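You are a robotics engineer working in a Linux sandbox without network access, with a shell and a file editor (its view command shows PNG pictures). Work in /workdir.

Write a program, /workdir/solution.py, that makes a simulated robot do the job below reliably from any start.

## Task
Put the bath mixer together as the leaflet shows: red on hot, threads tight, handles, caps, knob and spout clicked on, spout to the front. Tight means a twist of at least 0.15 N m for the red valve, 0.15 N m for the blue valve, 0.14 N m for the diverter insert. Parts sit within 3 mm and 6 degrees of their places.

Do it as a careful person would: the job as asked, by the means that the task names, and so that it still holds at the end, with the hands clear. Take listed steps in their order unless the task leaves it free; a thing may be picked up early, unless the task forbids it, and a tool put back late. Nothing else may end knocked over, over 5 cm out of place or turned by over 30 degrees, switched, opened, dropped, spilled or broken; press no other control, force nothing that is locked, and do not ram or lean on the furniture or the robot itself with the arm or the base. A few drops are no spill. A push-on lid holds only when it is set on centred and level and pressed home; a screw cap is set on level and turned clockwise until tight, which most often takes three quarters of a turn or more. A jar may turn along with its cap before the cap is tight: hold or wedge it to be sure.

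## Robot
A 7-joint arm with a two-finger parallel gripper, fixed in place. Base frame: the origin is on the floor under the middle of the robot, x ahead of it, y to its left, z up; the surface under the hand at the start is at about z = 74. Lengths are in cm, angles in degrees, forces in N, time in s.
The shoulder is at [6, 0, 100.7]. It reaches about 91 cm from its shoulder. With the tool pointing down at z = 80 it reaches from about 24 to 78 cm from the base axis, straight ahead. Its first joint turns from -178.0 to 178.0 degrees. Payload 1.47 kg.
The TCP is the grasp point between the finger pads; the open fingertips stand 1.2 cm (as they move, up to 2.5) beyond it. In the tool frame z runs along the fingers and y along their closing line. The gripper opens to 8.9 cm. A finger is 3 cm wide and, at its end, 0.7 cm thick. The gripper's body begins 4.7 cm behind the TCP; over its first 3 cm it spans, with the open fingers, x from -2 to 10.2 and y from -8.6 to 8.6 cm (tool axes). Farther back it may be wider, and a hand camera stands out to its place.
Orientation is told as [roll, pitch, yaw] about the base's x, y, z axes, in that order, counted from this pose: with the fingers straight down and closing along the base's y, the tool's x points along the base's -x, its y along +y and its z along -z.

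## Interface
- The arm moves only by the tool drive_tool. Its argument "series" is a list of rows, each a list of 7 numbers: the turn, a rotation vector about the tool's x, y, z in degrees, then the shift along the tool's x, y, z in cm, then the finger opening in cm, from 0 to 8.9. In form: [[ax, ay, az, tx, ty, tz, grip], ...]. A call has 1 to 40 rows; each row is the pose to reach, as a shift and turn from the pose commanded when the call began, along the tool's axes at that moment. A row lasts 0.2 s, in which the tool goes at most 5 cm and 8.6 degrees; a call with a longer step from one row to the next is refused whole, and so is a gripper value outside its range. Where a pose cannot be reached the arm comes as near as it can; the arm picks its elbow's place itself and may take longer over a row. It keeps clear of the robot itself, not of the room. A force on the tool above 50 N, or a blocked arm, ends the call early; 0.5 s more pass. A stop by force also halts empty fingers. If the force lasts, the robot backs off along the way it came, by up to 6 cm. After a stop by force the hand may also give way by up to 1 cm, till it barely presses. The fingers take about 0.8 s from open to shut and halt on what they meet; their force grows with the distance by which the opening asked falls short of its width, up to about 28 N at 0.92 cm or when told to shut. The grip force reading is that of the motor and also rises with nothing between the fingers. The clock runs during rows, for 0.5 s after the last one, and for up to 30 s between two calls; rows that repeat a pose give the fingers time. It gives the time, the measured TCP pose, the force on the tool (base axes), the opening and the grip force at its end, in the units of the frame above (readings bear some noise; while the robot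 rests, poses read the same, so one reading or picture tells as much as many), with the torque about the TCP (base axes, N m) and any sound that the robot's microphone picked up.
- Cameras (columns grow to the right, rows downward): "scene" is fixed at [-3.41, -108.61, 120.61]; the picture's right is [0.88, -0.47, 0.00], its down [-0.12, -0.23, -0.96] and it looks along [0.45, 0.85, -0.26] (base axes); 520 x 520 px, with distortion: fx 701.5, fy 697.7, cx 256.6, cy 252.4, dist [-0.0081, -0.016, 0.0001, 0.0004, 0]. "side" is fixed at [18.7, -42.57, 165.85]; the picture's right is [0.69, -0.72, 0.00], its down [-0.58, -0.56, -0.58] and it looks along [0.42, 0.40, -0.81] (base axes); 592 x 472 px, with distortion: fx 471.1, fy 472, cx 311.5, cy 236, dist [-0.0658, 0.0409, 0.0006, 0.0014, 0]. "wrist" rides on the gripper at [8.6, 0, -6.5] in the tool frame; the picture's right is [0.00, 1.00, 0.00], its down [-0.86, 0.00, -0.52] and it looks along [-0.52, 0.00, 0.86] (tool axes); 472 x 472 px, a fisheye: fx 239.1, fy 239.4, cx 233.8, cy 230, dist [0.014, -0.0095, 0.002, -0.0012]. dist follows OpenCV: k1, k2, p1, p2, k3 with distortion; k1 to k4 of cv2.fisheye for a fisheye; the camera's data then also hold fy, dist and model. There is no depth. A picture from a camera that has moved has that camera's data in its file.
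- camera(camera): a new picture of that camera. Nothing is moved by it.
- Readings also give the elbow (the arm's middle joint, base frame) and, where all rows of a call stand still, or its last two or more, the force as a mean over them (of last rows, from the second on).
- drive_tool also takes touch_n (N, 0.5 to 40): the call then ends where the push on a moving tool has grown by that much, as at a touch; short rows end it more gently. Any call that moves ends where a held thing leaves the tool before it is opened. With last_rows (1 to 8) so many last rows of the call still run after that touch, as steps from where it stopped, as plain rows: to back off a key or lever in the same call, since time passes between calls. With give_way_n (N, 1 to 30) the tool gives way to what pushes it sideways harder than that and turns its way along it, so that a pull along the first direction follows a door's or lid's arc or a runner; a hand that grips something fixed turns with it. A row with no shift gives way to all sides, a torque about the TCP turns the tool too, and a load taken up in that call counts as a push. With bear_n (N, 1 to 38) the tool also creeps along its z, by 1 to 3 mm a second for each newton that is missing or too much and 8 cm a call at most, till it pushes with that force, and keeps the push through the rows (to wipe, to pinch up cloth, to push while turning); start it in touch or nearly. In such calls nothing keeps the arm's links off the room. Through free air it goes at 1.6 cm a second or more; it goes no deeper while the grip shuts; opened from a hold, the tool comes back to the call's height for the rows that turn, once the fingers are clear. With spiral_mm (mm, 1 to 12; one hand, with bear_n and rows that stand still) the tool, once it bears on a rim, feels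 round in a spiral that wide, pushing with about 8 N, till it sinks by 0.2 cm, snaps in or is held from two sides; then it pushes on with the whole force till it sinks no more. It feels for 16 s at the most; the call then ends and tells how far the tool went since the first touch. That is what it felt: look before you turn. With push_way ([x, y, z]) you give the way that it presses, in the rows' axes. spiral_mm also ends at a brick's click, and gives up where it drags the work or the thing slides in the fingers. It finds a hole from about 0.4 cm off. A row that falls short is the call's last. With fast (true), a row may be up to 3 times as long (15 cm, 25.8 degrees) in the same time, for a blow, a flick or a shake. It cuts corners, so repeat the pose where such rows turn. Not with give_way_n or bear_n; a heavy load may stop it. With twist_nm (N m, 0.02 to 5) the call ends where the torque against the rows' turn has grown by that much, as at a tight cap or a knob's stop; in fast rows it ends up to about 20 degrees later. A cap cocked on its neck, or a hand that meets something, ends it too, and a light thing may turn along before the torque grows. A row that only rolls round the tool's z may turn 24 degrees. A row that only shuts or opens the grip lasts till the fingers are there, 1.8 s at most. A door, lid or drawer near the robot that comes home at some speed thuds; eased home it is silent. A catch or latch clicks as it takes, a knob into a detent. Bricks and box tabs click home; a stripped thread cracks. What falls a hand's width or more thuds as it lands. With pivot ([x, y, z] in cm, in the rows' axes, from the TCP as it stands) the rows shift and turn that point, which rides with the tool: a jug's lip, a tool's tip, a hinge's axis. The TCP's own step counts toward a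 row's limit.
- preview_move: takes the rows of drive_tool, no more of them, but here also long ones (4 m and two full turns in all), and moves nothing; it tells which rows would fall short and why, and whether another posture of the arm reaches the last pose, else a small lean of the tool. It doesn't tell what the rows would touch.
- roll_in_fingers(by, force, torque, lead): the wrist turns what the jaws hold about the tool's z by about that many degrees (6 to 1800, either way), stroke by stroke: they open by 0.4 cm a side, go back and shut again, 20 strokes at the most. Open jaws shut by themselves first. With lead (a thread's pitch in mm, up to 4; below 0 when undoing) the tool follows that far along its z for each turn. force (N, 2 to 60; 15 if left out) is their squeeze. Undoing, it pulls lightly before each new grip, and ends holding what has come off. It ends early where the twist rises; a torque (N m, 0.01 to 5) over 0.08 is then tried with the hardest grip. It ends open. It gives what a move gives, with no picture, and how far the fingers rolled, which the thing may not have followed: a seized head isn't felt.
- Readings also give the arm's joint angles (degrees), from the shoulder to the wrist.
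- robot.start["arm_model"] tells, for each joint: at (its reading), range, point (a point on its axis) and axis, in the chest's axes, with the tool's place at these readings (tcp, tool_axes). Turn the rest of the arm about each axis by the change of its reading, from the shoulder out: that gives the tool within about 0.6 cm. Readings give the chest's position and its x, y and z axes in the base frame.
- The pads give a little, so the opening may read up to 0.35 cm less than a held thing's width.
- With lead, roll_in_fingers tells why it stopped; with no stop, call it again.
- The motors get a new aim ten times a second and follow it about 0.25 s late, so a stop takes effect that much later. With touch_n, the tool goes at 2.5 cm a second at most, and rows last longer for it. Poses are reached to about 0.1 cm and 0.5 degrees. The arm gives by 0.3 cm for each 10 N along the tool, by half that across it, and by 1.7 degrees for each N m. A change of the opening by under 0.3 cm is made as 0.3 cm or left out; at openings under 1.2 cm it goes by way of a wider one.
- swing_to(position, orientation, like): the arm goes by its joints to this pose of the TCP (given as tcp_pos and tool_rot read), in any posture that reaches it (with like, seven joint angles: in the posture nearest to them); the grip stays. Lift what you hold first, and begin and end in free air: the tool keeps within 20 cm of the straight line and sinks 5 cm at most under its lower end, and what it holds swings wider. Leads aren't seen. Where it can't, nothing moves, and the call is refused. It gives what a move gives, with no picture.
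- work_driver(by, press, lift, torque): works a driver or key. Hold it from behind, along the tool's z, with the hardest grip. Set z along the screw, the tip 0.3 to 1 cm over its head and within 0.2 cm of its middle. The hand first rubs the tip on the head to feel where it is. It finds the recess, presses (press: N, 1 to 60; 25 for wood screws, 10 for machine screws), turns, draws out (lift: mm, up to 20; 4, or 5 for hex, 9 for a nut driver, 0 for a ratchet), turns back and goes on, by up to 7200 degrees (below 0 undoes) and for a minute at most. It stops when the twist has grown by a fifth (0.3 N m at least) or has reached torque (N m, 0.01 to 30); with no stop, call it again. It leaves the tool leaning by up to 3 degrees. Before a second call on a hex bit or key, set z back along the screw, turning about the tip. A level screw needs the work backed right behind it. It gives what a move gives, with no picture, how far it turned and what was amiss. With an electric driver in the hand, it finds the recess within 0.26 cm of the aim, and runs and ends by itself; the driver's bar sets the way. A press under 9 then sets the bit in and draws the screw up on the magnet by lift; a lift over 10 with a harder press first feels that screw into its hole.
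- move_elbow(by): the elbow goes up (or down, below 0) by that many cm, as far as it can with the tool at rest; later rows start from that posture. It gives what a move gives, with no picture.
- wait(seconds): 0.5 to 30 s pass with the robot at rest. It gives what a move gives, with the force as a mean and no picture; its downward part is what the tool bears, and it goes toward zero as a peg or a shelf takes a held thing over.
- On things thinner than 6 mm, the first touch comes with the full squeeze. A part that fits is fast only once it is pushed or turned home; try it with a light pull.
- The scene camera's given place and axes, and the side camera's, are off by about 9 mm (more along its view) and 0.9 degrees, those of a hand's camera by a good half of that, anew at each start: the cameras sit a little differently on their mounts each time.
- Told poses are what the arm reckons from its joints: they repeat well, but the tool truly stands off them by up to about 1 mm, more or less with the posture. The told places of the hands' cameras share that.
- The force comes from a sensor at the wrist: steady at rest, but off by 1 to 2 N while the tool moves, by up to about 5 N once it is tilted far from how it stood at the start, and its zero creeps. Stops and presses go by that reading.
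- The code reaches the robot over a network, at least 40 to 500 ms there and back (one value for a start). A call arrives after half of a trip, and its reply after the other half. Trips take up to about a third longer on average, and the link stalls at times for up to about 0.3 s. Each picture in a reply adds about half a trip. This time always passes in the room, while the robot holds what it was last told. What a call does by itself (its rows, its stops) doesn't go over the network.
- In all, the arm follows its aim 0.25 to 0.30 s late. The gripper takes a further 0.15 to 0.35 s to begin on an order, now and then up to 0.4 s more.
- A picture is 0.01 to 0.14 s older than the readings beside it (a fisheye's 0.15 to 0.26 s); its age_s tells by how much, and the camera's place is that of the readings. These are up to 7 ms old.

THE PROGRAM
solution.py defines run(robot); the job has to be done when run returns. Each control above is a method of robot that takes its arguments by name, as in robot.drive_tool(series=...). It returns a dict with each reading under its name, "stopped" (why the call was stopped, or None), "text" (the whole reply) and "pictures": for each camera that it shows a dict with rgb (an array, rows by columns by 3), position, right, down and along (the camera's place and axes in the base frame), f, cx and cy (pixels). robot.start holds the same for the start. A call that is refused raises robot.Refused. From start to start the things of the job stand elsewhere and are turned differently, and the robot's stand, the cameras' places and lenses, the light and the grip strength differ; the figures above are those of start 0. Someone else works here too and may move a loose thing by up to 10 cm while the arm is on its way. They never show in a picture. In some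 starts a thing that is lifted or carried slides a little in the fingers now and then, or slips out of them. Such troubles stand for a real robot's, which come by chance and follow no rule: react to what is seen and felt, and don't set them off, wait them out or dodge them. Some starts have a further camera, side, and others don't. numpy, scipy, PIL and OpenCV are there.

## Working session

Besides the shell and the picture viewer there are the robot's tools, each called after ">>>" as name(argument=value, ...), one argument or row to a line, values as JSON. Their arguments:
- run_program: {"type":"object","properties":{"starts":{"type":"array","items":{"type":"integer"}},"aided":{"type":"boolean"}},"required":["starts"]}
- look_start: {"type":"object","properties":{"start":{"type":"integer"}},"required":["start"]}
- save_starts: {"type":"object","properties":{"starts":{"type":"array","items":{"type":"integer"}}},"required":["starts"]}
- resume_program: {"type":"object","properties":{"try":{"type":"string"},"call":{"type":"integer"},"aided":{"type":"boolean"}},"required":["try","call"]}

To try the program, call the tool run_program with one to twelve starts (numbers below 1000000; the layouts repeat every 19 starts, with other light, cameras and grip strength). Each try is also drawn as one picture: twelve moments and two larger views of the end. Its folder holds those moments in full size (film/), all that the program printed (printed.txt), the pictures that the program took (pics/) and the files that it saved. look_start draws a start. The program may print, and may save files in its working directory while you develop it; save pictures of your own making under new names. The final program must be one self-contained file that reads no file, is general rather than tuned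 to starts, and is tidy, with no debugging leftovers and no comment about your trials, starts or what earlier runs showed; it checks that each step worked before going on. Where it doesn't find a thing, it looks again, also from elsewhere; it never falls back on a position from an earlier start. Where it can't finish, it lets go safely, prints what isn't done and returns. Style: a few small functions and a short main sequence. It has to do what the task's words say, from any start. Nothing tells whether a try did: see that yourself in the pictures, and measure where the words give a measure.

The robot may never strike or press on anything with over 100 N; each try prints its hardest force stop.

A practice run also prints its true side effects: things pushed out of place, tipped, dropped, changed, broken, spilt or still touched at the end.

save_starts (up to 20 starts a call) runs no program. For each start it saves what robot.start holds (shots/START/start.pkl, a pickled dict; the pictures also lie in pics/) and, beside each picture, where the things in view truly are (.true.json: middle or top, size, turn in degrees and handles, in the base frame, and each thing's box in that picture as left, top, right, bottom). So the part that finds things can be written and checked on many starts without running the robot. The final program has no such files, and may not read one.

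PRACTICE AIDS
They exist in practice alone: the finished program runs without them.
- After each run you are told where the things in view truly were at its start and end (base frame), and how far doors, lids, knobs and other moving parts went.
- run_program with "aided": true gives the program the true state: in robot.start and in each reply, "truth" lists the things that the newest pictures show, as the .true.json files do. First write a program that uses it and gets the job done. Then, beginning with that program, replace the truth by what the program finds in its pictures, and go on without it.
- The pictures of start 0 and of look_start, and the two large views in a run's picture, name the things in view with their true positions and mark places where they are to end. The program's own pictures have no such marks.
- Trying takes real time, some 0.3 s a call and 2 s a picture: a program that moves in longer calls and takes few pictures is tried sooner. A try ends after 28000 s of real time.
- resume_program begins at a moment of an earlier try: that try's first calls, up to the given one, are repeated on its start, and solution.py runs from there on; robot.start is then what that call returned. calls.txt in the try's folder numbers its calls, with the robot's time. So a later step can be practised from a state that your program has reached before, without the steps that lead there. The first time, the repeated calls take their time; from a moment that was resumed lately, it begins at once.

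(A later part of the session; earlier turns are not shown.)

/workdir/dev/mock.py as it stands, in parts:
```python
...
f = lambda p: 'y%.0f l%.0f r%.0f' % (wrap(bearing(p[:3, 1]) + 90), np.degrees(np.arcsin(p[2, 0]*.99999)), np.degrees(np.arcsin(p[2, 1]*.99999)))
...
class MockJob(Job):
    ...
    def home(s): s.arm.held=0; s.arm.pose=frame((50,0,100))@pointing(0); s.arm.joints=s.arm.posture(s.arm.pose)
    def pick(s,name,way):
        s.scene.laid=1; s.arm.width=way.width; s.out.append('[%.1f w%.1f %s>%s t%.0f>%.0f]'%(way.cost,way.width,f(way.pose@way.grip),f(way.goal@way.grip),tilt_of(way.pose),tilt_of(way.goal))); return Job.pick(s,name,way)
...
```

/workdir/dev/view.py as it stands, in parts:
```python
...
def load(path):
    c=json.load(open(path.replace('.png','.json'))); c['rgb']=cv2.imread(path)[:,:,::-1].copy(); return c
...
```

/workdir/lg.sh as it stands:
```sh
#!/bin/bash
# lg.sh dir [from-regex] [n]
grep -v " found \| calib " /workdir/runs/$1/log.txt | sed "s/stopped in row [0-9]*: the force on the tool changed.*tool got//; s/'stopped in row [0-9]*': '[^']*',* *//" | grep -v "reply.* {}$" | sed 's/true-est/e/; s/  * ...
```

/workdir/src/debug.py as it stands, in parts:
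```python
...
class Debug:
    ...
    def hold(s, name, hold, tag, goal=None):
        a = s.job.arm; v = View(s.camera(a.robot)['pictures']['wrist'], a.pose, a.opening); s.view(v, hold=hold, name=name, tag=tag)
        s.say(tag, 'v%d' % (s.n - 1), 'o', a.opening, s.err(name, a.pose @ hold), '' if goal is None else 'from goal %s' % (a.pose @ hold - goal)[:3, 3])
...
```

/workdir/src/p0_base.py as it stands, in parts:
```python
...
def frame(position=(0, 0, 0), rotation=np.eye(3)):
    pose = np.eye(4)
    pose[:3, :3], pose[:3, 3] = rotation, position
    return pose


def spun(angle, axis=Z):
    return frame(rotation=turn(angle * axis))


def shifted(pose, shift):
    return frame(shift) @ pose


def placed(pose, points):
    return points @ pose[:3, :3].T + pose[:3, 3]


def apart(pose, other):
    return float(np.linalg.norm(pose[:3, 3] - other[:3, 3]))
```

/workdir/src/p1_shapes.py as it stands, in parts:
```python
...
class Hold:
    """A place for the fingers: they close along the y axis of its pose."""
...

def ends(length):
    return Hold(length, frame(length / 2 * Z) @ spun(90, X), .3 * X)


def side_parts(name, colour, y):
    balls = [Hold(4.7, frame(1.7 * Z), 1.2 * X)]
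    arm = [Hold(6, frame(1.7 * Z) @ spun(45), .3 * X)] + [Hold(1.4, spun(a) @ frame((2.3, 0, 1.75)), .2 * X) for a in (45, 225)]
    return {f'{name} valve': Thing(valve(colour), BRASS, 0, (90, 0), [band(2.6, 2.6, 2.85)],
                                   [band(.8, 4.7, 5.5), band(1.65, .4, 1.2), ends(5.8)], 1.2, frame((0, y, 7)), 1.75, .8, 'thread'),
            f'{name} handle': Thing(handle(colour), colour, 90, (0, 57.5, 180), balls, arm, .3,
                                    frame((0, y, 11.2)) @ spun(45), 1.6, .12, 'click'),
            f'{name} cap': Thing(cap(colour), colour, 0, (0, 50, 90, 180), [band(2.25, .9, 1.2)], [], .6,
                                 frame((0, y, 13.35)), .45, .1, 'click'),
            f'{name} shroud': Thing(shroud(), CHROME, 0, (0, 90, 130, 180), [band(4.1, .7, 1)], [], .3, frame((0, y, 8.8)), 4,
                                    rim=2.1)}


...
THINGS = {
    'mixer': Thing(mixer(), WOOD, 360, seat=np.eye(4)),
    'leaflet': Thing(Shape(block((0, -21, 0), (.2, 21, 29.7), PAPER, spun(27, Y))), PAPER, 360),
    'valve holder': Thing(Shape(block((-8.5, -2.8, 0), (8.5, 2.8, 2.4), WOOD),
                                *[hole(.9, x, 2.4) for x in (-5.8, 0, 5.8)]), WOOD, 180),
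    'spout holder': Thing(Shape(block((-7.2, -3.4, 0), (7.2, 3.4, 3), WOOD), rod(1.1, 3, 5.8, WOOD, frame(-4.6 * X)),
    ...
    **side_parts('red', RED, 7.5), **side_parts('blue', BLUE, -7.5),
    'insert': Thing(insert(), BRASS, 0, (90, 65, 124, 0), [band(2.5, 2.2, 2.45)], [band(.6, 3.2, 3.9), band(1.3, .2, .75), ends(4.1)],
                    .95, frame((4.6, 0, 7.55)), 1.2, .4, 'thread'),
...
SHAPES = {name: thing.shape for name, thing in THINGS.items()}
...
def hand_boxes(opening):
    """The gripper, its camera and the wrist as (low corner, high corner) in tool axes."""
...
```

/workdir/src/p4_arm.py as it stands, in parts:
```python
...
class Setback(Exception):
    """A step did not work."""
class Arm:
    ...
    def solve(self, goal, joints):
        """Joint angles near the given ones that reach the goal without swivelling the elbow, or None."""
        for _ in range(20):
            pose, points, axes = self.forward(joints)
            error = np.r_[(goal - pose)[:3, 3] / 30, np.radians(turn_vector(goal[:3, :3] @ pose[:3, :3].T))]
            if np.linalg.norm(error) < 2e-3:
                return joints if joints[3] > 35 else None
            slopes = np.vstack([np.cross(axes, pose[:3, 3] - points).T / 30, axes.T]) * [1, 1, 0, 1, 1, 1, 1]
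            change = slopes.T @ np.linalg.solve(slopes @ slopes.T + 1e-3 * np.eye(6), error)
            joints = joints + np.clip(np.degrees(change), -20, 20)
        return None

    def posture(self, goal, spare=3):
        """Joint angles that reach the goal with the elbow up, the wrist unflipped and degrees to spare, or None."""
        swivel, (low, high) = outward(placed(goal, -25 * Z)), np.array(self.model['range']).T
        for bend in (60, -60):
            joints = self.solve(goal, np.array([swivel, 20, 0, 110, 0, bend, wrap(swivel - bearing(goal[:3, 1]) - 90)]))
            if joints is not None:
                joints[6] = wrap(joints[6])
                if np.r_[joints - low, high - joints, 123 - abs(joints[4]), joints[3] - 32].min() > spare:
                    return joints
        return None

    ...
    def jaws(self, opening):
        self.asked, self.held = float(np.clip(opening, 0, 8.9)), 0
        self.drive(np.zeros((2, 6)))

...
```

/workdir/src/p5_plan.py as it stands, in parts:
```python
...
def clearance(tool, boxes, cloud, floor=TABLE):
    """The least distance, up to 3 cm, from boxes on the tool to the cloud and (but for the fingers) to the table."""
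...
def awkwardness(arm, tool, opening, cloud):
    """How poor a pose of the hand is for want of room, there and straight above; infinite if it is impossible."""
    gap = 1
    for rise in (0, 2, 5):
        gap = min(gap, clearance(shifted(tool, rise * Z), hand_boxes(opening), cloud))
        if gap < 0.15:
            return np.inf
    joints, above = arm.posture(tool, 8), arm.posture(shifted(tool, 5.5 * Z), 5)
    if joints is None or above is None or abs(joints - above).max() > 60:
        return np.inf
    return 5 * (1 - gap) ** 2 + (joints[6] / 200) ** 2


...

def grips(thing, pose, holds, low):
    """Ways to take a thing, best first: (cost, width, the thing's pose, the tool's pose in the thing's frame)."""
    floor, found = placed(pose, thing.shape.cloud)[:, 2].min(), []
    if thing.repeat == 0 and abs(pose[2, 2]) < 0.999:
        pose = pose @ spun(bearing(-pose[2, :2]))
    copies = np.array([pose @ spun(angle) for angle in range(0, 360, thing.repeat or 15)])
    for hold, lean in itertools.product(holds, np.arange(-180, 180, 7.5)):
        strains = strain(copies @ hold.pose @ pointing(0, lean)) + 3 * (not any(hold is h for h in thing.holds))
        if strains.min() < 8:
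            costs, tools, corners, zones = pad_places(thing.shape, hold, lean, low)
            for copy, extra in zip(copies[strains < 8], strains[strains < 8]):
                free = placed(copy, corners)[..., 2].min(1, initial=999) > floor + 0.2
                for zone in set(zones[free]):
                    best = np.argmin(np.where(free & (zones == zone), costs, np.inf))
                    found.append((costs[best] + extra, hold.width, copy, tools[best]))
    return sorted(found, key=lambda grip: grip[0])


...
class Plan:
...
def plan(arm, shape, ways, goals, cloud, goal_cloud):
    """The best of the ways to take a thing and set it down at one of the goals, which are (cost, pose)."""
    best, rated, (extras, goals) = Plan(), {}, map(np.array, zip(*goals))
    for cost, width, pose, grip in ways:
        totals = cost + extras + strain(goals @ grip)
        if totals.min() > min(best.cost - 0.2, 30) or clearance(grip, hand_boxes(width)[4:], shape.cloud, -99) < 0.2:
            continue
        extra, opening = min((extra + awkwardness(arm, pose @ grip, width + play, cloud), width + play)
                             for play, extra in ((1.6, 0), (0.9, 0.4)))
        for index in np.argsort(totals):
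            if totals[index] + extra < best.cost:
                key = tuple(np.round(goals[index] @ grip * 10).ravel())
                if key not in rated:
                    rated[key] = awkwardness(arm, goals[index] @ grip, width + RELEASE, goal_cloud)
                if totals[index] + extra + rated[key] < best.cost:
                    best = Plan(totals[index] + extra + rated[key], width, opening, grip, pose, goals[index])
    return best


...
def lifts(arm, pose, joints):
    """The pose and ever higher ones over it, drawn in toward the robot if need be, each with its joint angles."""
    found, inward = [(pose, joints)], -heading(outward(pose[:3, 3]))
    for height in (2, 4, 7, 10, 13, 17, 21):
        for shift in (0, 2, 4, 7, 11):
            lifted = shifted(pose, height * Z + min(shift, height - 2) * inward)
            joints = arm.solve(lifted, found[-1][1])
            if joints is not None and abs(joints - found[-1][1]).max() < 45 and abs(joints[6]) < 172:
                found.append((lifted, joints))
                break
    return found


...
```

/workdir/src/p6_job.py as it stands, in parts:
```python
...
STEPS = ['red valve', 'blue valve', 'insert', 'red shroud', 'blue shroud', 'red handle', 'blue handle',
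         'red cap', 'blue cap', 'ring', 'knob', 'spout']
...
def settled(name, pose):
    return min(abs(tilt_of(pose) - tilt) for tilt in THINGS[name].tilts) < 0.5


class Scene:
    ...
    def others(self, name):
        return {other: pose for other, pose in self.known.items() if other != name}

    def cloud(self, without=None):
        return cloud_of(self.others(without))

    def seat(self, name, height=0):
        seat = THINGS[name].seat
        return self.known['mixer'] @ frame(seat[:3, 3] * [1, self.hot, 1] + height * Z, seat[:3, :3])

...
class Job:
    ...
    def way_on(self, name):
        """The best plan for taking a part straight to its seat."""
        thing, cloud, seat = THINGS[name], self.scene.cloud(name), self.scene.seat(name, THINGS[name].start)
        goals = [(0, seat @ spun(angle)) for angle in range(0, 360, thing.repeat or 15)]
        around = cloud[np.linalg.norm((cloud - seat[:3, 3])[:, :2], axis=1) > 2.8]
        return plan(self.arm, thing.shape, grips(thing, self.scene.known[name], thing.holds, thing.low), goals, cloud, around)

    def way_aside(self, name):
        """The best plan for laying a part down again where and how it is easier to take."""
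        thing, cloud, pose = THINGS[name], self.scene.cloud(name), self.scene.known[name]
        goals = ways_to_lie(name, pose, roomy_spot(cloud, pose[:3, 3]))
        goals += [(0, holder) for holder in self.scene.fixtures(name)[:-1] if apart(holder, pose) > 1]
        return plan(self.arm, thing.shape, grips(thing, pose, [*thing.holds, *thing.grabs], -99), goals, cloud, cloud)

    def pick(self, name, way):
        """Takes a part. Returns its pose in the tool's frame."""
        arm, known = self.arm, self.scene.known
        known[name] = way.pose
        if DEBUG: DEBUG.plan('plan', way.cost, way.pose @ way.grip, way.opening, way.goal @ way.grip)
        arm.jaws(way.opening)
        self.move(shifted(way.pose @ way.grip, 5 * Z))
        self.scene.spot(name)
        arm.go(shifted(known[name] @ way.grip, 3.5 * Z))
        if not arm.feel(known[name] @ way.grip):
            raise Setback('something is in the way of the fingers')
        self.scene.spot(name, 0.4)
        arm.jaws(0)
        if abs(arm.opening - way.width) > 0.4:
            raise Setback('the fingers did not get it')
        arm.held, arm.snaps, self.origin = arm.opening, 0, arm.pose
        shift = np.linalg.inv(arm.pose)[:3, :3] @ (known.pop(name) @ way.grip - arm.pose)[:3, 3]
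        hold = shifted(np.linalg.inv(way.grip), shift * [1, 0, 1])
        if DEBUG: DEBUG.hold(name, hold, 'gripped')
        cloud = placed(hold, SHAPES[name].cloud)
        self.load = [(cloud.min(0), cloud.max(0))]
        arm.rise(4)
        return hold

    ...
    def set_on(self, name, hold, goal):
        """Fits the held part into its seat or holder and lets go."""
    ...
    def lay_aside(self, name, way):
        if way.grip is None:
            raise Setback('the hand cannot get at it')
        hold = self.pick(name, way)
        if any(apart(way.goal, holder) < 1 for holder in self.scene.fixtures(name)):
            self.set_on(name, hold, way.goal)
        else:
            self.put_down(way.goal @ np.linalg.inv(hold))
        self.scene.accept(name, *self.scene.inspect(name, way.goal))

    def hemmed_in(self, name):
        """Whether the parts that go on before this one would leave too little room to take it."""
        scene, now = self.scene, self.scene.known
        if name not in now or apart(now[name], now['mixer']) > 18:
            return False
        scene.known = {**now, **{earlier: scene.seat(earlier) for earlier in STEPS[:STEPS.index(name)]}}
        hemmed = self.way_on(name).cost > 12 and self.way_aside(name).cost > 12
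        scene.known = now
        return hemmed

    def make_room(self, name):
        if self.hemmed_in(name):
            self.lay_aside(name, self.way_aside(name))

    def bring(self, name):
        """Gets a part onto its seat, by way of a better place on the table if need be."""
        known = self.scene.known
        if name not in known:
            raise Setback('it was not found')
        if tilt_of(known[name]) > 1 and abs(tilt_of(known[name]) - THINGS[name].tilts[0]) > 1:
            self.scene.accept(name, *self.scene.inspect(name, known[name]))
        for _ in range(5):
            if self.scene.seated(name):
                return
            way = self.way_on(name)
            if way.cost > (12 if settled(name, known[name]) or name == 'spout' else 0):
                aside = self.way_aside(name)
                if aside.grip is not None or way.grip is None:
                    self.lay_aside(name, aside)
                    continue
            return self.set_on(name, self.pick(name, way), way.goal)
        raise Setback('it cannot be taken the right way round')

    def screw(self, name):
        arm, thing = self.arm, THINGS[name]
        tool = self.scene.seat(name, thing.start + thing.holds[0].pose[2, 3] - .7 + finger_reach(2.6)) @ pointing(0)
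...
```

```bash
cd /workdir/dev; export OMP_NUM_THREADS=1 OPENBLAS_NUM_THREADS=1; cat > t14.py <<'E'
from mock import *
W=pickle.load(open('W/W8.pkl','rb'))
job=MockJob(W); name='blue handle'; th=THINGS[name]; cloud=job.scene.cloud(name); arm=job.arm
G=grips(th,W[name],[*th.holds,*th.grabs],-99); print(len(G))
rows=[]
for cost,w,pose,g in G:
    tool=pose@g
    gap=min(clearance(shifted(tool,r*Z),hand_boxes(w+.9),cloud) for r in (0,2,5))
    j=arm.posture(tool,0); a=arm.posture(shifted(tool,5.5*Z),0)
    if j is not None and gap>-.5: rows.append((round(cost,1),w,f(tool),round(gap,2),j.round(),None if a is None else a.round(), round(clearance(g,hand_boxes(w)[4:],th.shape.cloud,-99),2)))
for r in rows[:40]: print(*r)
E
python3 t14.py; cat ../shots/8/pics/000_side.true.json | python3 -c "
import json,sys
d=json.load(sys.stdin)
for x in (d if isinstance(d,list) else d['things']): print({k:v for k,v in x.items() if k in('name','centre','yaw','tilt','middle')})"
```

```text
476
1.8 4.7 y133 l-22 r0 0.12 [ -25.   75.    0.   37.  -12.   47. -151.] [ -24.   70.    0.   38.  -11.   51. -152.] 2.15
1.8 4.7 y-47 l22 r0 0.0 [-25.  75.   0.  37. -12.  47.  29.] [-24.  70.   0.  38. -11.  51.  28.] 2.15
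2.6 4.7 y-47 l30 r0 0.0 [-25.  67.   0.  56. -22.  31.  38.] [-24.  61.   0.  57. -20.  35.  36.] 2.06
2.6 4.7 y133 l-30 r0 0.0 [ -25.   67.    0.   56.  -22.   31. -142.] [ -24.   61.    0.   57.  -20.   35. -144.] 2.06
3.6 4.7 y133 l-37 r0 -0.35 [ -26.   64.    0.   63.  -38.   21. -126.] [ -25.   58.    0.   66.  -34.   24. -131.] 1.89
3.6 4.7 y-47 l37 r0 0.0 [-26.  64.   0.  63. -38.  21.  54.] [-25.  58.   0.  66. -34.  24.  49.] 1.89
3.9 1.4 y178 l-15 r0 0.0 [-29.  74.   0.  36.   8.  57. 149.] None 3.0
4.0 1.4 y178 l-15 r0 0.0 [-29.  74.   0.  36.   8.  57. 149.] None 2.8
4.2 1.4 y178 l-15 r0 0.0 [-29.  73.   0.  38.   8.  56. 149.] [-29.  69.   0.  37.   8.  61. 150.] 2.9
4.3 4.7 y-47 l45 r0 0.0 [-27.  64.   0.  65. -63.  16.  77.] [-26.  57.   0.  70. -56.  18.  69.] 1.53
4.5 1.4 y178 l-22 r0 0.0 [-30.  64.   0.  58.  16.  39. 142.] [-30.  58.   0.  58.  15.  44. 143.] 3.0
4.5 6 y-2 l22 r0 0.04 [-29.  74.   0.  40.  14.  47. -35.] [-29.  68.   0.  41.  13.  51. -33.] 2.81
4.6 1.4 y178 l-22 r0 0.0 [-30.  64.   0.  57.  16.  40. 142.] [-30.  59.   0.  57.  15.  45. 144.] 3.0
4.6 1.4 y178 l-22 r0 0.0 [-30.  64.   0.  58.  16.  40. 142.] [-30.  59.   0.  58.  15.  44. 143.] 3.0
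4.6 6 y178 l-22 r0 0.0 [-29.  73.   0.  41.  14.  46. 145.] [-29.  68.   0.  42.  13.  51. 146.] 2.81
4.6 1.4 y178 l-22 r0 0.0 [-30.  63.   0.  58.  16.  39. 142.] [-30.  58.   0.  58.  15.  44. 143.] 3.0
4.6 6 y178 l-30 r0 0.0 [-29.  69.   0.  52.  23.  34. 137.] [-29.  63.   0.  54.  22.  38. 139.] 2.46
4.6 6 y-2 l30 r0 0.0 [-29.  69.   0.  52.  24.  34. -43.] [-29.  63.   0.  54.  22.  38. -41.] 2.46
4.9 6 y178 l-30 r0 0.0 [-29.  70.   0.  50.  23.  35. 137.] [-29.  64.   0.  52.  21.  39. 140.] 2.38
4.9 4.7 y-47 l52 r0 0.0 [-27.  64.   0.  65. -89.  16. 102.] [-27.  57.   0.  70. -82.  16.  94.] 1.29
5.1 6 y-2 l30 r0 0.0 [-29.  70.   0.  49.  23.  35. -42.] [-29.  64.   0.  51.  21.  39. -40.] 2.38
5.2 1.4 y178 l-30 r0 0.0 [-29.  60.   0.  67.  29.  28. 130.] [-30.  54.   0.  69.  26.  32. 134.] 3.0
5.2 1.4 y178 l-30 r0 0.0 [-29.  60.   0.  67.  29.  28. 130.] [-30.  54.   0.  69.  26.  32. 134.] 3.0
5.2 6 y-2 l37 r0 0.0 [-28.  66.   0.  60.  40.  25. -59.] [-29.  59.   0.  63.  36.  28. -54.] 2.28
5.3 4.7 y-47 l52 r0 0.0 [-27.  64.   0.  65. -89.  16. 102.] [-27.  57.   0.  70. -82.  16.  94.] 1.39
5.3 4.7 y-47 l60 r0 0.0 [ -26.   64.    0.   65. -112.   20.  125.] [ -26.   57.    0.   70. -106.   19.  118.] 0.97
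5.4 1.4 y178 l-30 r0 0.0 [-30.  59.   0.  68.  29.  28. 130.] [-30.  54.   0.  70.  26.  32. 133.] 3.0
5.4 1.4 y178 l-30 r0 0.0 [-30.  59.   0.  68.  29.  28. 130.] [-30.  54.   0.  70.  26.  32. 133.] 3.0
5.5 6 y-2 l30 r0 0.0 [-29.  66.   0.  57.  25.  32. -45.] [-29.  60.   0.  59.  23.  36. -43.] 2.77
5.6 6 y-2 l37 r0 0.0 [-28.  66.   0.  59.  39.  25. -58.] [-29.  60.   0.  62.  35.  28. -53.] 2.3
5.6 4.7 y-47 l60 r0 0.0 [ -26.   64.    0.   66. -112.   20.  125.] [ -26.   57.    0.   70. -106.   19.  118.] 1.07
5.8 6 y178 l-30 r0 0.0 [-29.  66.   0.  58.  25.  32. 134.] [-29.  60.   0.  60.  23.  36. 137.] 2.85
5.8 4.7 y-47 l67 r0 -0.37 [-13.  86.   0.  43.  70. -34. -52.] [-13.  75.   0.  55.  69. -34. -51.] 0.68
5.9 6 y-2 l45 r0 0.0 [-27.  65.   0.  63.  62.  20. -79.] [-28.  58.   0.  68.  56.  22. -73.] 2.03
6.1 4.7 y-47 l67 r0 -0.23 [-13.  86.   0.  44.  69. -34. -51.] [-13.  75.   0.  55.  69. -34. -51.] 0.78
6.2 6 y-2 l45 r0 0.0 [-27.  65.   0.  63.  62.  20. -79.] [-28.  58.   0.  67.  56.  22. -72.] 2.08
6.3 1.4 y178 l-37 r0 -0.18 [-29.  58.   0.  73.  49.  21. 112.] [-29.  52.   0.  76.  43.  24. 118.] 3.0
6.3 1.4 y178 l-37 r0 -0.24 [-29.  58.   0.  73.  49.  21. 111.] [-29.  52.   0.  76.  43.  24. 117.] 3.0
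6.6 6 y-2 l52 r0 0.0 [ -28.   65.    0.   64.   86.   20. -102.] [-28.  58.   0.  69.  80.  20. -95.] 1.87
6.8 6 y-2 l52 r0 0.0 [ -28.   65.    0.   64.   86.   20. -102.] [-28.  58.   0.  69.  79.  20. -95.] 1.9
{'name': 'chrome shroud', 'centre': [66.4, 16.6, 75.1], 'yaw': 164.0, 'tilt': 0}
{'name': 'chrome shroud', 'centre': [57.3, 21.6, 75.1], 'yaw': -129.0, 'tilt': 0}
{'name': 'spout ring', 'centre': [78.8, -12.4, 74.5], 'yaw': -161.0, 'tilt': 0}
{'name': 'red valve', 'centre': [77.6, 6.2, 75.2], 'yaw': 42.0, 'tilt': 90}
{'name': 'blue valve', 'centre': [47.5, 21.3, 75.2], 'yaw': -62.0, 'tilt': 90}
{'name': 'red cross handle', 'centre': [58.5, -43.2, 75.3], 'yaw': -90.0, 'tilt': 0}
{'name': 'blue cross handle', 'centre': [78.2, -36.1, 75.3], 'yaw': -92.0, 'tilt': 0}
{'name': 'red index cap', 'centre': [53.9, -19.0, 74.8], 'yaw': -87.0, 'tilt': 0}
{'name': 'blue index cap', 'centre': [48.8, -22.6, 74.8], 'yaw': 18.0, 'tilt': 0}
{'name': 'diverter insert', 'centre': [49.9, -5.1, 75.2], 'yaw': 60.0, 'tilt': 90}
{'name': 'diverter knob', 'centre': [54.2, 32.0, 75.2], 'yaw': -70.0, 'tilt': 0}
{'name': 'swan spout', 'centre': [65.6, -30.5, 80.5], 'yaw': -102.0, 'tilt': 0}
```

View /workdir/shots/8/pics/000_side.png

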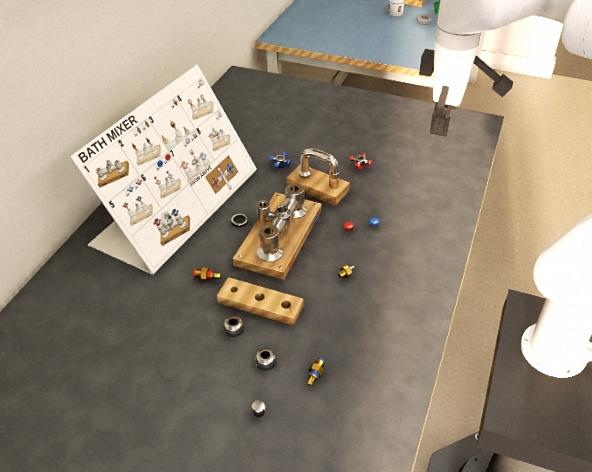

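```bash
cd /workdir/dev; export OMP_NUM_THREADS=1 OPENBLAS_NUM_THREADS=1; cat > t14.py <<'E'
from mock import *
W=pickle.load(open('W/W8.pkl','rb'))
job=MockJob(W); name='blue handle'; th=THINGS[name]; arm=job.arm
print(arm.model['range'])
G=grips(th,W[name],[*th.holds,*th.grabs],-99)
n=0
for cost,w,pose,g in G:
    tool=pose@g
    j=arm.posture(tool,0)
    if j is None: continue
    B=hand_boxes(w+.9); out=[]
    for k,p in job.scene.others(name).items():
        cl=placed(p,SHAPES[k].cloud)
        for i,b in enumerate(B):
            ds=[]
            for r in (0,2,5):
                t=shifted(tool,r*Z); L=(cl-t[:3,3])@t[:3,:3]; ds.append(np.linalg.norm(np.maximum(np.maximum(b[0]-L,L-b[1]),0),axis=1).min())
            if min(ds)<.7: out.append((k,i,np.round(ds,2).tolist()))
    print(round(cost,1),w,f(tool),j[3].round(),out); n+=1
    if n>14: break
E
python3 t14.py; ls ../runs/*start8 ../runs/021_start27; ../lg.sh 021_start27 "blue handle" 14
```

```text
[[-175.0, 175.0], [-116.0, 118.0], [-175.0, 175.0], [-3.0, 181.0], [-175.0, 175.0], [-95.0, 178.0], [-175.0, 175.0]]
1.8 4.7 y133 l-22 r0 37.0 [('spout holder', 11, [0.24, 2.24, 5.24]), ('spout', 11, [0.12, 0.12, 0.29])]
1.8 4.7 y-47 l22 r0 37.0 [('spout', 10, [0.0, 0.0, 1.91])]
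2.6 4.7 y-47 l30 r0 56.0 [('spout', 9, [0.0, 0.68, 2.22]), ('spout', 10, [0.0, 0.0, 0.74])]
2.6 4.7 y133 l-30 r0 56.0 [('spout holder', 11, [0.0, 0.7, 3.7]), ('spout', 9, [0.0, 0.68, 2.22]), ('spout', 11, [0.0, 0.12, 0.14])]
3.6 4.7 y133 l-37 r0 63.0 [('spout holder', 11, [0.0, 0.0, 2.15]), ('spout', 9, [0.0, 0.0, 1.29]), ('spout', 11, [0.0, 0.12, 0.12]), ('spout', 12, [0.61, 2.31, 5.2])]
3.6 4.7 y-47 l37 r0 63.0 [('spout', 9, [0.0, 0.0, 1.29]), ('spout', 10, [0.0, 0.0, 0.0]), ('spout', 12, [0.61, 2.31, 5.2])]
3.9 1.4 y178 l-15 r0 36.0 [('spout', 8, [0.56, 1.05, 2.35]), ('spout', 9, [0.0, 0.1, 2.61])]
4.0 1.4 y178 l-15 r0 36.0 [('spout', 8, [0.47, 0.95, 2.19]), ('spout', 9, [0.0, 0.0, 2.39])]
4.2 1.4 y178 l-15 r0 38.0 [('spout', 8, [0.37, 0.85, 2.13]), ('spout', 9, [0.0, 0.0, 2.42])]
4.3 4.7 y-47 l45 r0 65.0 [('spout', 9, [0.0, 0.0, 0.27]), ('spout', 10, [0.0, 0.0, 0.0]), ('spout', 12, [0.21, 1.24, 3.68])]
4.3 4.7 y133 l-45 r0 66.0 [('mixer', 11, [0.17, 0.64, 1.23]), ('spout holder', 11, [0.0, 0.0, 0.52]), ('spout', 9, [0.0, 0.0, 0.17]), ('spout', 10, [0.54, 1.9, 3.99]), ('spout', 11, [0.0, 0.0, 0.12]), ('spout', 12, [0.27, 1.29, 3.72])]
4.5 1.4 y178 l-22 r0 58.0 [('spout holder', 2, [0.6, 1.37, 3.76]), ('spout holder', 11, [0.57, 2.49, 4.0]), ('spout', 6, [0.14, 0.9, 2.05]), ('spout', 8, [0.0, 0.0, 1.36]), ('spout', 9, [0.0, 0.0, 1.42])]
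4.5 6 y-2 l22 r0 40.0 [('spout', 9, [0.04, 0.81, 2.42]), ('spout', 10, [0.47, 0.54, 1.83])]
4.6 1.4 y178 l-22 r0 57.0 [('spout holder', 11, [0.69, 2.66, 4.14]), ('spout', 6, [0.34, 1.1, 2.25]), ('spout', 8, [0.0, 0.2, 1.58]), ('spout', 9, [0.0, 0.0, 1.64])]
4.6 4.7 y133 l-45 r0 65.0 [('mixer', 11, [0.35, 0.83, 1.42]), ('spout holder', 11, [0.0, 0.0, 0.61]), ('spout', 9, [0.0, 0.0, 0.37]), ('spout', 11, [0.0, 0.0, 0.12]), ('spout', 12, [0.21, 1.25, 3.73])]
../runs/016_start8:
calls.txt
film
film.png
pics
printed.txt
solution.py
v000.pkl
v001.pkl
v002.pkl
v003.pkl
v004.pkl
v005.pkl
v006.pkl
v007.pkl
v008.pkl
v009.pkl

../runs/021_start27:
calls.txt
film
film.png
log.txt
pics
printed.txt
solution.py
trace.txt
v000.pkl
v001.pkl
v002.pkl
v003.pkl
v004.pkl
v005.pkl
v006.pkl
v007.pkl
v008.pkl
v009.pkl
v010.pkl
v011.pkl
v012.pkl
v013.pkl
v014.pkl
v015.pkl
v016.pkl
v017.pkl
v018.pkl
v019.pkl
v020.pkl
v021.pkl
v022.pkl
v023.pkl
v024.pkl
v025.pkl
v026.pkl
v027.pkl
v028.pkl
v029.pkl
v030.pkl
v031.pkl
v032.pkl
v033.pkl
v034.pkl
v035.pkl
v036.pkl
v037.pkl
v038.pkl
v039.pkl
v040.pkl
v041.pkl
v042.pkl
v043.pkl
v044.pkl
v045.pkl
v046.pkl
v047.pkl
v048.pkl
v049.pkl
v050.pkl
v051.pkl
v052.pkl
v053.pkl
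v054.pkl
v055.pkl
v056.pkl
v057.pkl
v058.pkl
v059.pkl
v060.pkl
v061.pkl
v062.pkl
v063.pkl
v064.pkl
v065.pkl
v066.pkl
v067.pkl
v068.pkl
v069.pkl
v070.pkl
v071.pkl
v072.pkl
v073.pkl
v074.pkl
v075.pkl
```

```bash
cd /workdir/src; python3 - <<'E'
s=open('p1_shapes.py').read()
s=s.replace('''def ends(length):
    return Hold(length, frame(length / 2 * Z) @ spun(90, X), .3 * X)
''','''def pinches(thing):
    """Holds across a whole thing, wherever its two outermost spots lie about opposite each other."""
    holds = []
    for yaw, tilt in itertools.product(range(0, thing.repeat or 1, 15), range(-90, 91, 15)):
        axes = spun(yaw) @ spun(tilt, X)
        points = thing.shape.cloud @ axes[:3, :3]
        one, two = (points[depth > depth.max() - .05].mean(0) for depth in (points[:, 1], -points[:, 1]))
        width, span = (one - two)[1], (one - two) / 2 * [1, 0, 1]
        if np.linalg.norm(span) < width / 4.5 and width < 7:
            holds.append(Hold(width, axes @ frame((one + two) / 2), abs(span) + .2))
    return holds
''')
s=s.replace("""    arm = [Hold(6, frame(1.7 * Z) @ spun(45), .3 * X)] + [Hold(1.4""","""    arm = [Hold(1.4""")
s=s.replace(", ends(5.8)]","]").replace(", ends(4.1)]","]")
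open('p1_shapes.py','w').write(s)
s=open('p6_job.py').read()
s=s.replace("""        return plan(self.arm, thing.shape, grips(thing, pose, [*thing.holds, *thing.grabs], -99), goals, cloud, cloud)
""","""        ways = grips(thing, pose, thing.holds, -99) + grips(thing, pose, thing.grabs, -99, 3)
        way = plan(self.arm, thing.shape, ways, goals, cloud, cloud)
        if way.cost > 9 and name != 'spout':
            way = plan(self.arm, thing.shape, ways + grips(thing, pose, pinches(thing), -99, 5), goals, cloud, cloud)
        return way
""")
open('p6_job.py','w').write(s)
s=open('p5_plan.py').read()
s=s.replace('''def grips(thing, pose, holds, low):
    """Ways to take a thing, best first: (cost''','''def grips(thing, pose, holds, low, doubt=0):
    """Ways to take a thing: (cost''')
s=s.replace(" + 3 * (not any(hold is h for h in thing.holds))","")
s=s.replace("found.append((costs[best] + extra, hold.width","found.append((costs[best] + extra + doubt, hold.width")
s=s.replace("    return sorted(found, key=lambda grip: grip[0])","    return found")
s=s.replace("    for cost, width, pose, grip in ways:","    for cost, width, pose, grip in sorted(ways, key=lambda way: way[0]):")
open('p5_plan.py','w').write(s)
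E
cd ../dev; export OMP_NUM_THREADS=1 OPENBLAS_NUM_THREADS=1; cat > t14.py <<'E'
from mock import *
for k in ('red valve','red handle','red cap','red shroud','insert','ring','knob'):
    H=pinches(THINGS[k]); print(k,len(H),[(round(h.width,1),round(np.degrees(np.arcsin(h.pose[2,1]*.9999)))) for h in H][:22])
W=pickle.load(open('W/W8.pkl','rb')); job=MockJob(W); one(job,'blue handle')
W=pickle.load(open('W/W13.pkl','rb')); job=MockJob(W); one(job,'insert')
E
python3 t14.py; ../lg.sh 021_start35 "red handle" 60 | cut -c1-170
```

```text
red valve 9 [(np.float64(5.8), -89), (np.float64(5.9), -75), (np.float64(5.6), -60), (np.float64(3.0), -15), (np.float64(2.8), 0), (np.float64(3.0), 15), (np.float64(5.6), 60), (np.float64(5.9), 75), (np.float64(5.8), 89)]
red handle 36 [(np.float64(2.6), -89), (np.float64(4.0), -45), (np.float64(4.2), -30), (np.float64(4.5), -15), (np.float64(4.6), 0), (np.float64(4.5), 15), (np.float64(4.2), 30), (np.float64(4.0), 45), (np.float64(2.6), 89), (np.float64(2.6), -89), (np.float64(4.3), -45), (np.float64(5.3), 0), (np.float64(4.3), 45), (np.float64(2.6), 89), (np.float64(2.6), -89), (np.float64(5.6), -15), (np.float64(5.8), 0), (np.float64(5.6), 15), (np.float64(2.6), 89), (np.float64(2.6), -89), (np.float64(5.3), -30), (np.float64(5.8), -15)]
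red cap 11 [(np.float64(1.6), -89), (np.float64(2.1), -60), (np.float64(2.2), -45), (np.float64(2.3), -30), (np.float64(2.4), -15), (np.float64(2.3), 0), (np.float64(2.4), 15), (np.float64(2.3), 30), (np.float64(2.2), 45), (np.float64(2.1), 60), (np.float64(1.6), 89)]
red shroud 9 [(np.float64(2.2), -89), (np.float64(3.9), -45), (np.float64(4.2), -30), (np.float64(4.2), -15), (np.float64(4.1), 0), (np.float64(4.2), 15), (np.float64(4.2), 30), (np.float64(3.9), 45), (np.float64(2.2), 89)]
insert 9 [(np.float64(4.1), -89), (np.float64(4.2), -75), (np.float64(4.0), -60), (np.float64(2.8), -15), (np.float64(2.5), 0), (np.float64(2.8), 15), (np.float64(4.0), 60), (np.float64(4.2), 75), (np.float64(4.1), 89)]
ring 7 [(np.float64(1.0), -89), (np.float64(3.9), -30), (np.float64(4.0), -15), (np.float64(3.9), 0), (np.float64(4.0), 15), (np.float64(3.9), 30), (np.float64(1.0), 89)]
knob 10 [(np.float64(2.4), -89), (np.float64(2.8), -75), (np.float64(3.0), -60), (np.float64(3.1), -45), (np.float64(2.9), -30), (np.float64(2.4), 0), (np.float64(2.9), 30), (np.float64(3.1), 45), (np.float64(3.0), 60), (np.float64(2.4), 89)]
    blue handle 43s [14.3 w5.8 y13 l37 r0>y-45 l37 r0 t0>0] [1.1 w4.7 y-105 l0 r0>y-45 l0 r0 t0>0] 
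    insert 13s [6.1 w4.2 y-2 l0 r-0>y-75 l0 r-0 t90>90] [7.1 w2.5 y30 l-15 r0>y0 l75 r0 t90>0] 
199/632 ===== red handle
199/632 plan 1.05 [ 44.37 -11.32 76.91] yaw 27 lean 0 roll 0 open 6.3 -> [62. 16.5 88.23] yaw 45 lean 0 roll 0
204/639 spot v45 0.75 moved [-0.08 -0.04 0. ] e [0.01 0.06 0. ] tilt 0 yaw -108.0
207/643 spot v46 0.74 moved [0.05 0.01 0. ] e [-0.04 0.05 0. ] tilt 0 yaw -108.0
209/646 gripped v47 o 4.72 e [-0.02 0.03 0. ] tilt 1 yaw -108.0 
211/650 !!!! it slipped out of the fingers
217/658 NEW PLACE red cross handle [51.3, -17.7, 75.3] tilt 180
235/683 plan 1.01 [ 51.36 -17.71 76.91] yaw -2 lean 0 roll 0 open 6.3 -> [62. 16.5 88.23] yaw 45 lean 0 roll 0
238/693 spot v55 0.43 moved [0.43 0. 0. ] e [-0.48 0.01 0. ] tilt 180 yaw 134.0
241/698 spot v56 0.28 moved [ 0.03 -0.04 0. ] e [-0.51 0.04 0. ] tilt 180 yaw 134.0
243/701 gripped v57 o 4.72 e [-0.51 0. 0. ] tilt 180 yaw 136.0 
248/708 above v58 o 4.72 e [-0.4 -0.34 -0.01] tilt 180 yaw -179.0 
251/712 touched v59 o 4.72 e [-0.27 -0.16 0.39] tilt 167 yaw -180.0 from goal [-0.02 -0.13 1.39]
252/718 reply [62.53, 16.87, 88.25] [0.0, 0.2, -0.6] 4.72 stopped in row 3: it sank and bears again, or is held from two sides; {'the tool went since the first touch': [0
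253/718 spiralled v60 o 4.72 e [-0.05 0.03 0.82] tilt 150 yaw 177.0 from goal [ 0.58 0.38 -0.04]
258/729 top -0.85 0
259/730 press 12 -0.95 0
260/732 press 22 -0.95 0
261/734 press 32 -0.95 0
262/736 press 40 -0.96 0
263/736 NEW PLACE red cross handle [61.6, 24.5, 75.7] tilt 25
263/736 true [([61.6, 24.5, 75.7], -118.0, 25)]
264/739 !!!! it did not click
288/773 !!!! the hand cannot get at it
312/815 !!!! the hand cannot get at it
```

```bash
cd /workdir/dev; export OMP_NUM_THREADS=1 OPENBLAS_NUM_THREADS=1; cat > t14.py <<'E'
from mock import *
W=pickle.load(open('W/W8.pkl','rb'))
job=MockJob(W); name='blue handle'; th=THINGS[name]; cloud=job.scene.cloud(name); arm=job.arm
t=time.time(); G=sorted(grips(th,W[name],[*th.holds,*th.grabs,*pinches(th)],-99),key=lambda g:g[0]); print(len(G),time.time()-t)
rows=[]
for cost,w,pose,g in G:
    if cost>9: break
    tool=pose@g
    gap=min(clearance(shifted(tool,r*Z),hand_boxes(w+.9),cloud) for r in (0,2,5))
    if gap<.1: continue
    j=arm.posture(tool,0); a=arm.posture(shifted(tool,5.5*Z),0)
    if j is not None: rows.append((round(cost,1),round(w,1),f(tool),tool[:3,3],round(gap,2),j.round(),None if a is None else a.round()[3]))
for r in rows[:30]: print(*r)
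E
python3 t14.py
```

```text
1448 0.5358612537384033
1.8 5.8 y13 l30 r0 [ 77.55 -36.15  76.81] 0.51 [-31.  75.   0.  39.  28.  47. -60.] 41.0
1.8 4.7 y133 l-22 r0 [ 77.81 -35.65  76.91] 0.12 [ -25.   75.    0.   37.  -12.   47. -151.] 38.0
2.0 4.6 y133 l-22 r0 [ 77.28 -35.09  76.98] 0.12 [ -24.   71.    0.   45.  -12.   44. -150.] 46.0
2.0 5.8 y-167 l-30 r0 [ 77.98 -36.06  76.84] 0.51 [-31.  77.   0.  35.  28.  48. 121.] 38.0
3.9 5.8 y13 l37 r0 [ 78.08 -36.03  76.99] 0.26 [-31.  71.   0.  48.  41.  40. -72.] 51.0
```

```bash
cd /workdir/src; python3 - <<'E'
s=open('p4_arm.py').read()
s=s.replace("""                return joints if joints[3] > 35 else None""","""                return joints if joints[3] > 34 else None""")
s=s.replace("""123 - abs(joints[4]), joints[3] - 32].min() > spare:""","""123 - abs(joints[4]), joints[3] - 29].min() > spare:""")
open('p4_arm.py','w').write(s)
s=open('p5_plan.py').read()
s=s.replace("    return 5 * (1 - gap) ** 2 + (joints[6] / 200) ** 2","    return 5 * (1 - gap) ** 2 + (joints[6] / 200) ** 2 + max(0, 45 - joints[3]) / 5")
open('p5_plan.py','w').write(s)
s=open('p6_job.py').read()
s=s.replace("""        if abs(arm.opening - way.width) > 0.4:
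            raise Setback('the fingers did not get it')""","""        if abs(arm.opening - way.width) > 0.4 + slack:
            arm.jaws(way.opening)
            raise Setback('the fingers did not get it')""")
s=s.replace('''    def pick(self, name, way):
        """Takes a part. Returns its pose in the tool's frame."""''','''    def pick(self, name, way, slack=0):
        """Takes a part, whose width may be off by the slack. Returns its pose in the tool's frame."""''')
s=s.replace("""        hold = self.pick(name, way)
        if any(""","""        hold = self.pick(name, way, way.width / 6)
        if any(""")
s=s.replace('''    def hemmed_in(self, name):
        """Whether the parts that go on before this one would leave too little room to take it."""
        scene, now = self.scene, self.scene.known
        if name not in now or apart(now[name], now['mixer']) > 18:
            return False
        scene.known = {**now, **{earlier: scene.seat(earlier) for earlier in STEPS[:STEPS.index(name)]}}
        hemmed = self.way_on(name).cost > 12 and self.way_aside(name).cost > 12
        scene.known = now
        return hemmed

    def make_room(self, name):
        if self.hemmed_in(name):
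            self.lay_aside(name, self.way_aside(name))
''','''    def effort(self, name, known):
        """The cost of taking a part at all if things stood as given."""
        now, self.scene.known = self.scene.known, known
        cost = self.way_on(name).cost
        cost = cost if cost < 12 else self.way_aside(name).cost
        self.scene.known = now
        return cost

    def make_room(self, name):
        """Moves a part away from the mixer if the parts that go on before it would hem it in."""
        known = self.scene.known
        if name in known and apart(known[name], known['mixer']) < 18:
            if self.effort(name, {**known, **{other: self.scene.seat(other) for other in STEPS[:STEPS.index(name)]}}) > 12:
                self.lay_aside(name, self.way_aside(name))

    def obstacle(self, name):
        """The loose part that keeps the hand from this one."""
        known = self.scene.known
        near = sorted(set(STEPS) & set(known) - {name, *self.scene.fixed}, key=lambda other: apart(known[other], known[name]))
        return next((other for other in near[:2] if self.effort(name, self.scene.others(other)) < np.inf), name)
''')
s=s.replace("""            way = self.way_on(name)
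            if way.cost > (12 if settled(name, known[name]) or name == 'spout' else 0):
                aside = self.way_aside(name)
                if aside.grip is not None or way.grip is None:
                    self.lay_aside(name, aside)
                    continue
            return self.set_on(name, self.pick(name, way), way.goal)
""","""            way = self.way_on(name)
            direct = way.cost < 12 and (settled(name, known[name]) or name == 'spout')
            aside = Plan() if direct else self.way_aside(name)
            if aside.grip is not None:
                self.lay_aside(name, aside)
            elif way.grip is not None:
                return self.set_on(name, self.pick(name, way), way.goal)
            else:
                obstacle = self.obstacle(name)
                self.lay_aside(obstacle, self.way_aside(obstacle))
""")
open('p6_job.py','w').write(s)
E
cd ../dev; sed -i 's/def pick(s,name,way):/def pick(s,name,way,slack=0):/; s/s.out.append(.\[%.1f w%.1f/s.out.append(name[:9]+'"'"'[%.1f w%.1f/' mock.py; export OMP_NUM_THREADS=1 OPENBLAS_NUM_THREADS=1; cat > t14.py <<'E'
from mock import *
import cProfile,pstats
W=pickle.load(open('W/W8.pkl','rb')); job=MockJob(dict(W))
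pr=cProfile.Profile(); pr.enable(); one(job,'blue handle'); pr.disable(); pstats.Stats(pr).sort_stats('cumtime').print_stats(14)
W['blue handle']=shifted(W['blue handle'],np.array([-.5,.8,0])); job=MockJob(dict(W)); one(job,'blue handle'); one(job,'spout')
E
python3 t14.py | grep -v "^$" | cut -c1-260
```

```text
    blue handle 62s blue hand[11.3 w5.8 y13 l30 r0>y-75 l30 r0 t0>0] blue hand[1.0 w4.7 y-45 l0 r0>y-45 l0 r0 t0>0] 
         32971111 function calls (32960945 primitive calls) in 61.861 seconds
   Ordered by: cumulative time
   List reduced from 221 to 14 due to restriction <14>
   ncalls  tottime  percall  cumtime  percall filename:lineno(function)
        1    0.000    0.000   61.861   61.861 /workdir/dev/mock.py:43(one)
        1    0.000    0.000   61.861   61.861 /workdir/src/p6_job.py:303(fit_part)
        1    0.000    0.000   61.515   61.515 /workdir/src/p6_job.py:243(bring)
        4    0.205    0.051   59.648   14.912 /workdir/src/p5_plan.py:84(plan)
     2689    0.069    0.000   58.787    0.022 /workdir/src/p5_plan.py:19(awkwardness)
15687/5529    0.021    0.000   58.512    0.011 {built-in method builtins.min}
     3978    0.027    0.000   58.446    0.015 /workdir/src/p5_plan.py:91(<genexpr>)
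        1    0.001    0.001   56.810   56.810 /workdir/src/p6_job.py:139(way_aside)
     5170    3.567    0.001   43.860    0.008 /workdir/src/p4_arm.py:51(solve)
     2547    0.072    0.000   43.589    0.017 /workdir/src/p4_arm.py:63(posture)
     6982    8.454    0.001   16.144    0.002 /workdir/src/p5_plan.py:10(clearance)
    97508    6.387    0.000   14.379    0.000 /workdir/src/p4_arm.py:41(forward)
    97101    3.482    0.000   13.616    0.000 /workdir/src/p0_base.py:26(turn_vector)
   439085    8.340    0.000    8.340    0.000 {method 'reduce' of 'numpy.ufunc' objects}
    blue handle 2s blue hand[6.7 w4.7 y133 l-22 r0>y45 l-22 r0 t0>0] 
    spout 1s spout[0.1 w2.0 y-11 l0 r0>y-0 l0 r0 t0>0] 
```

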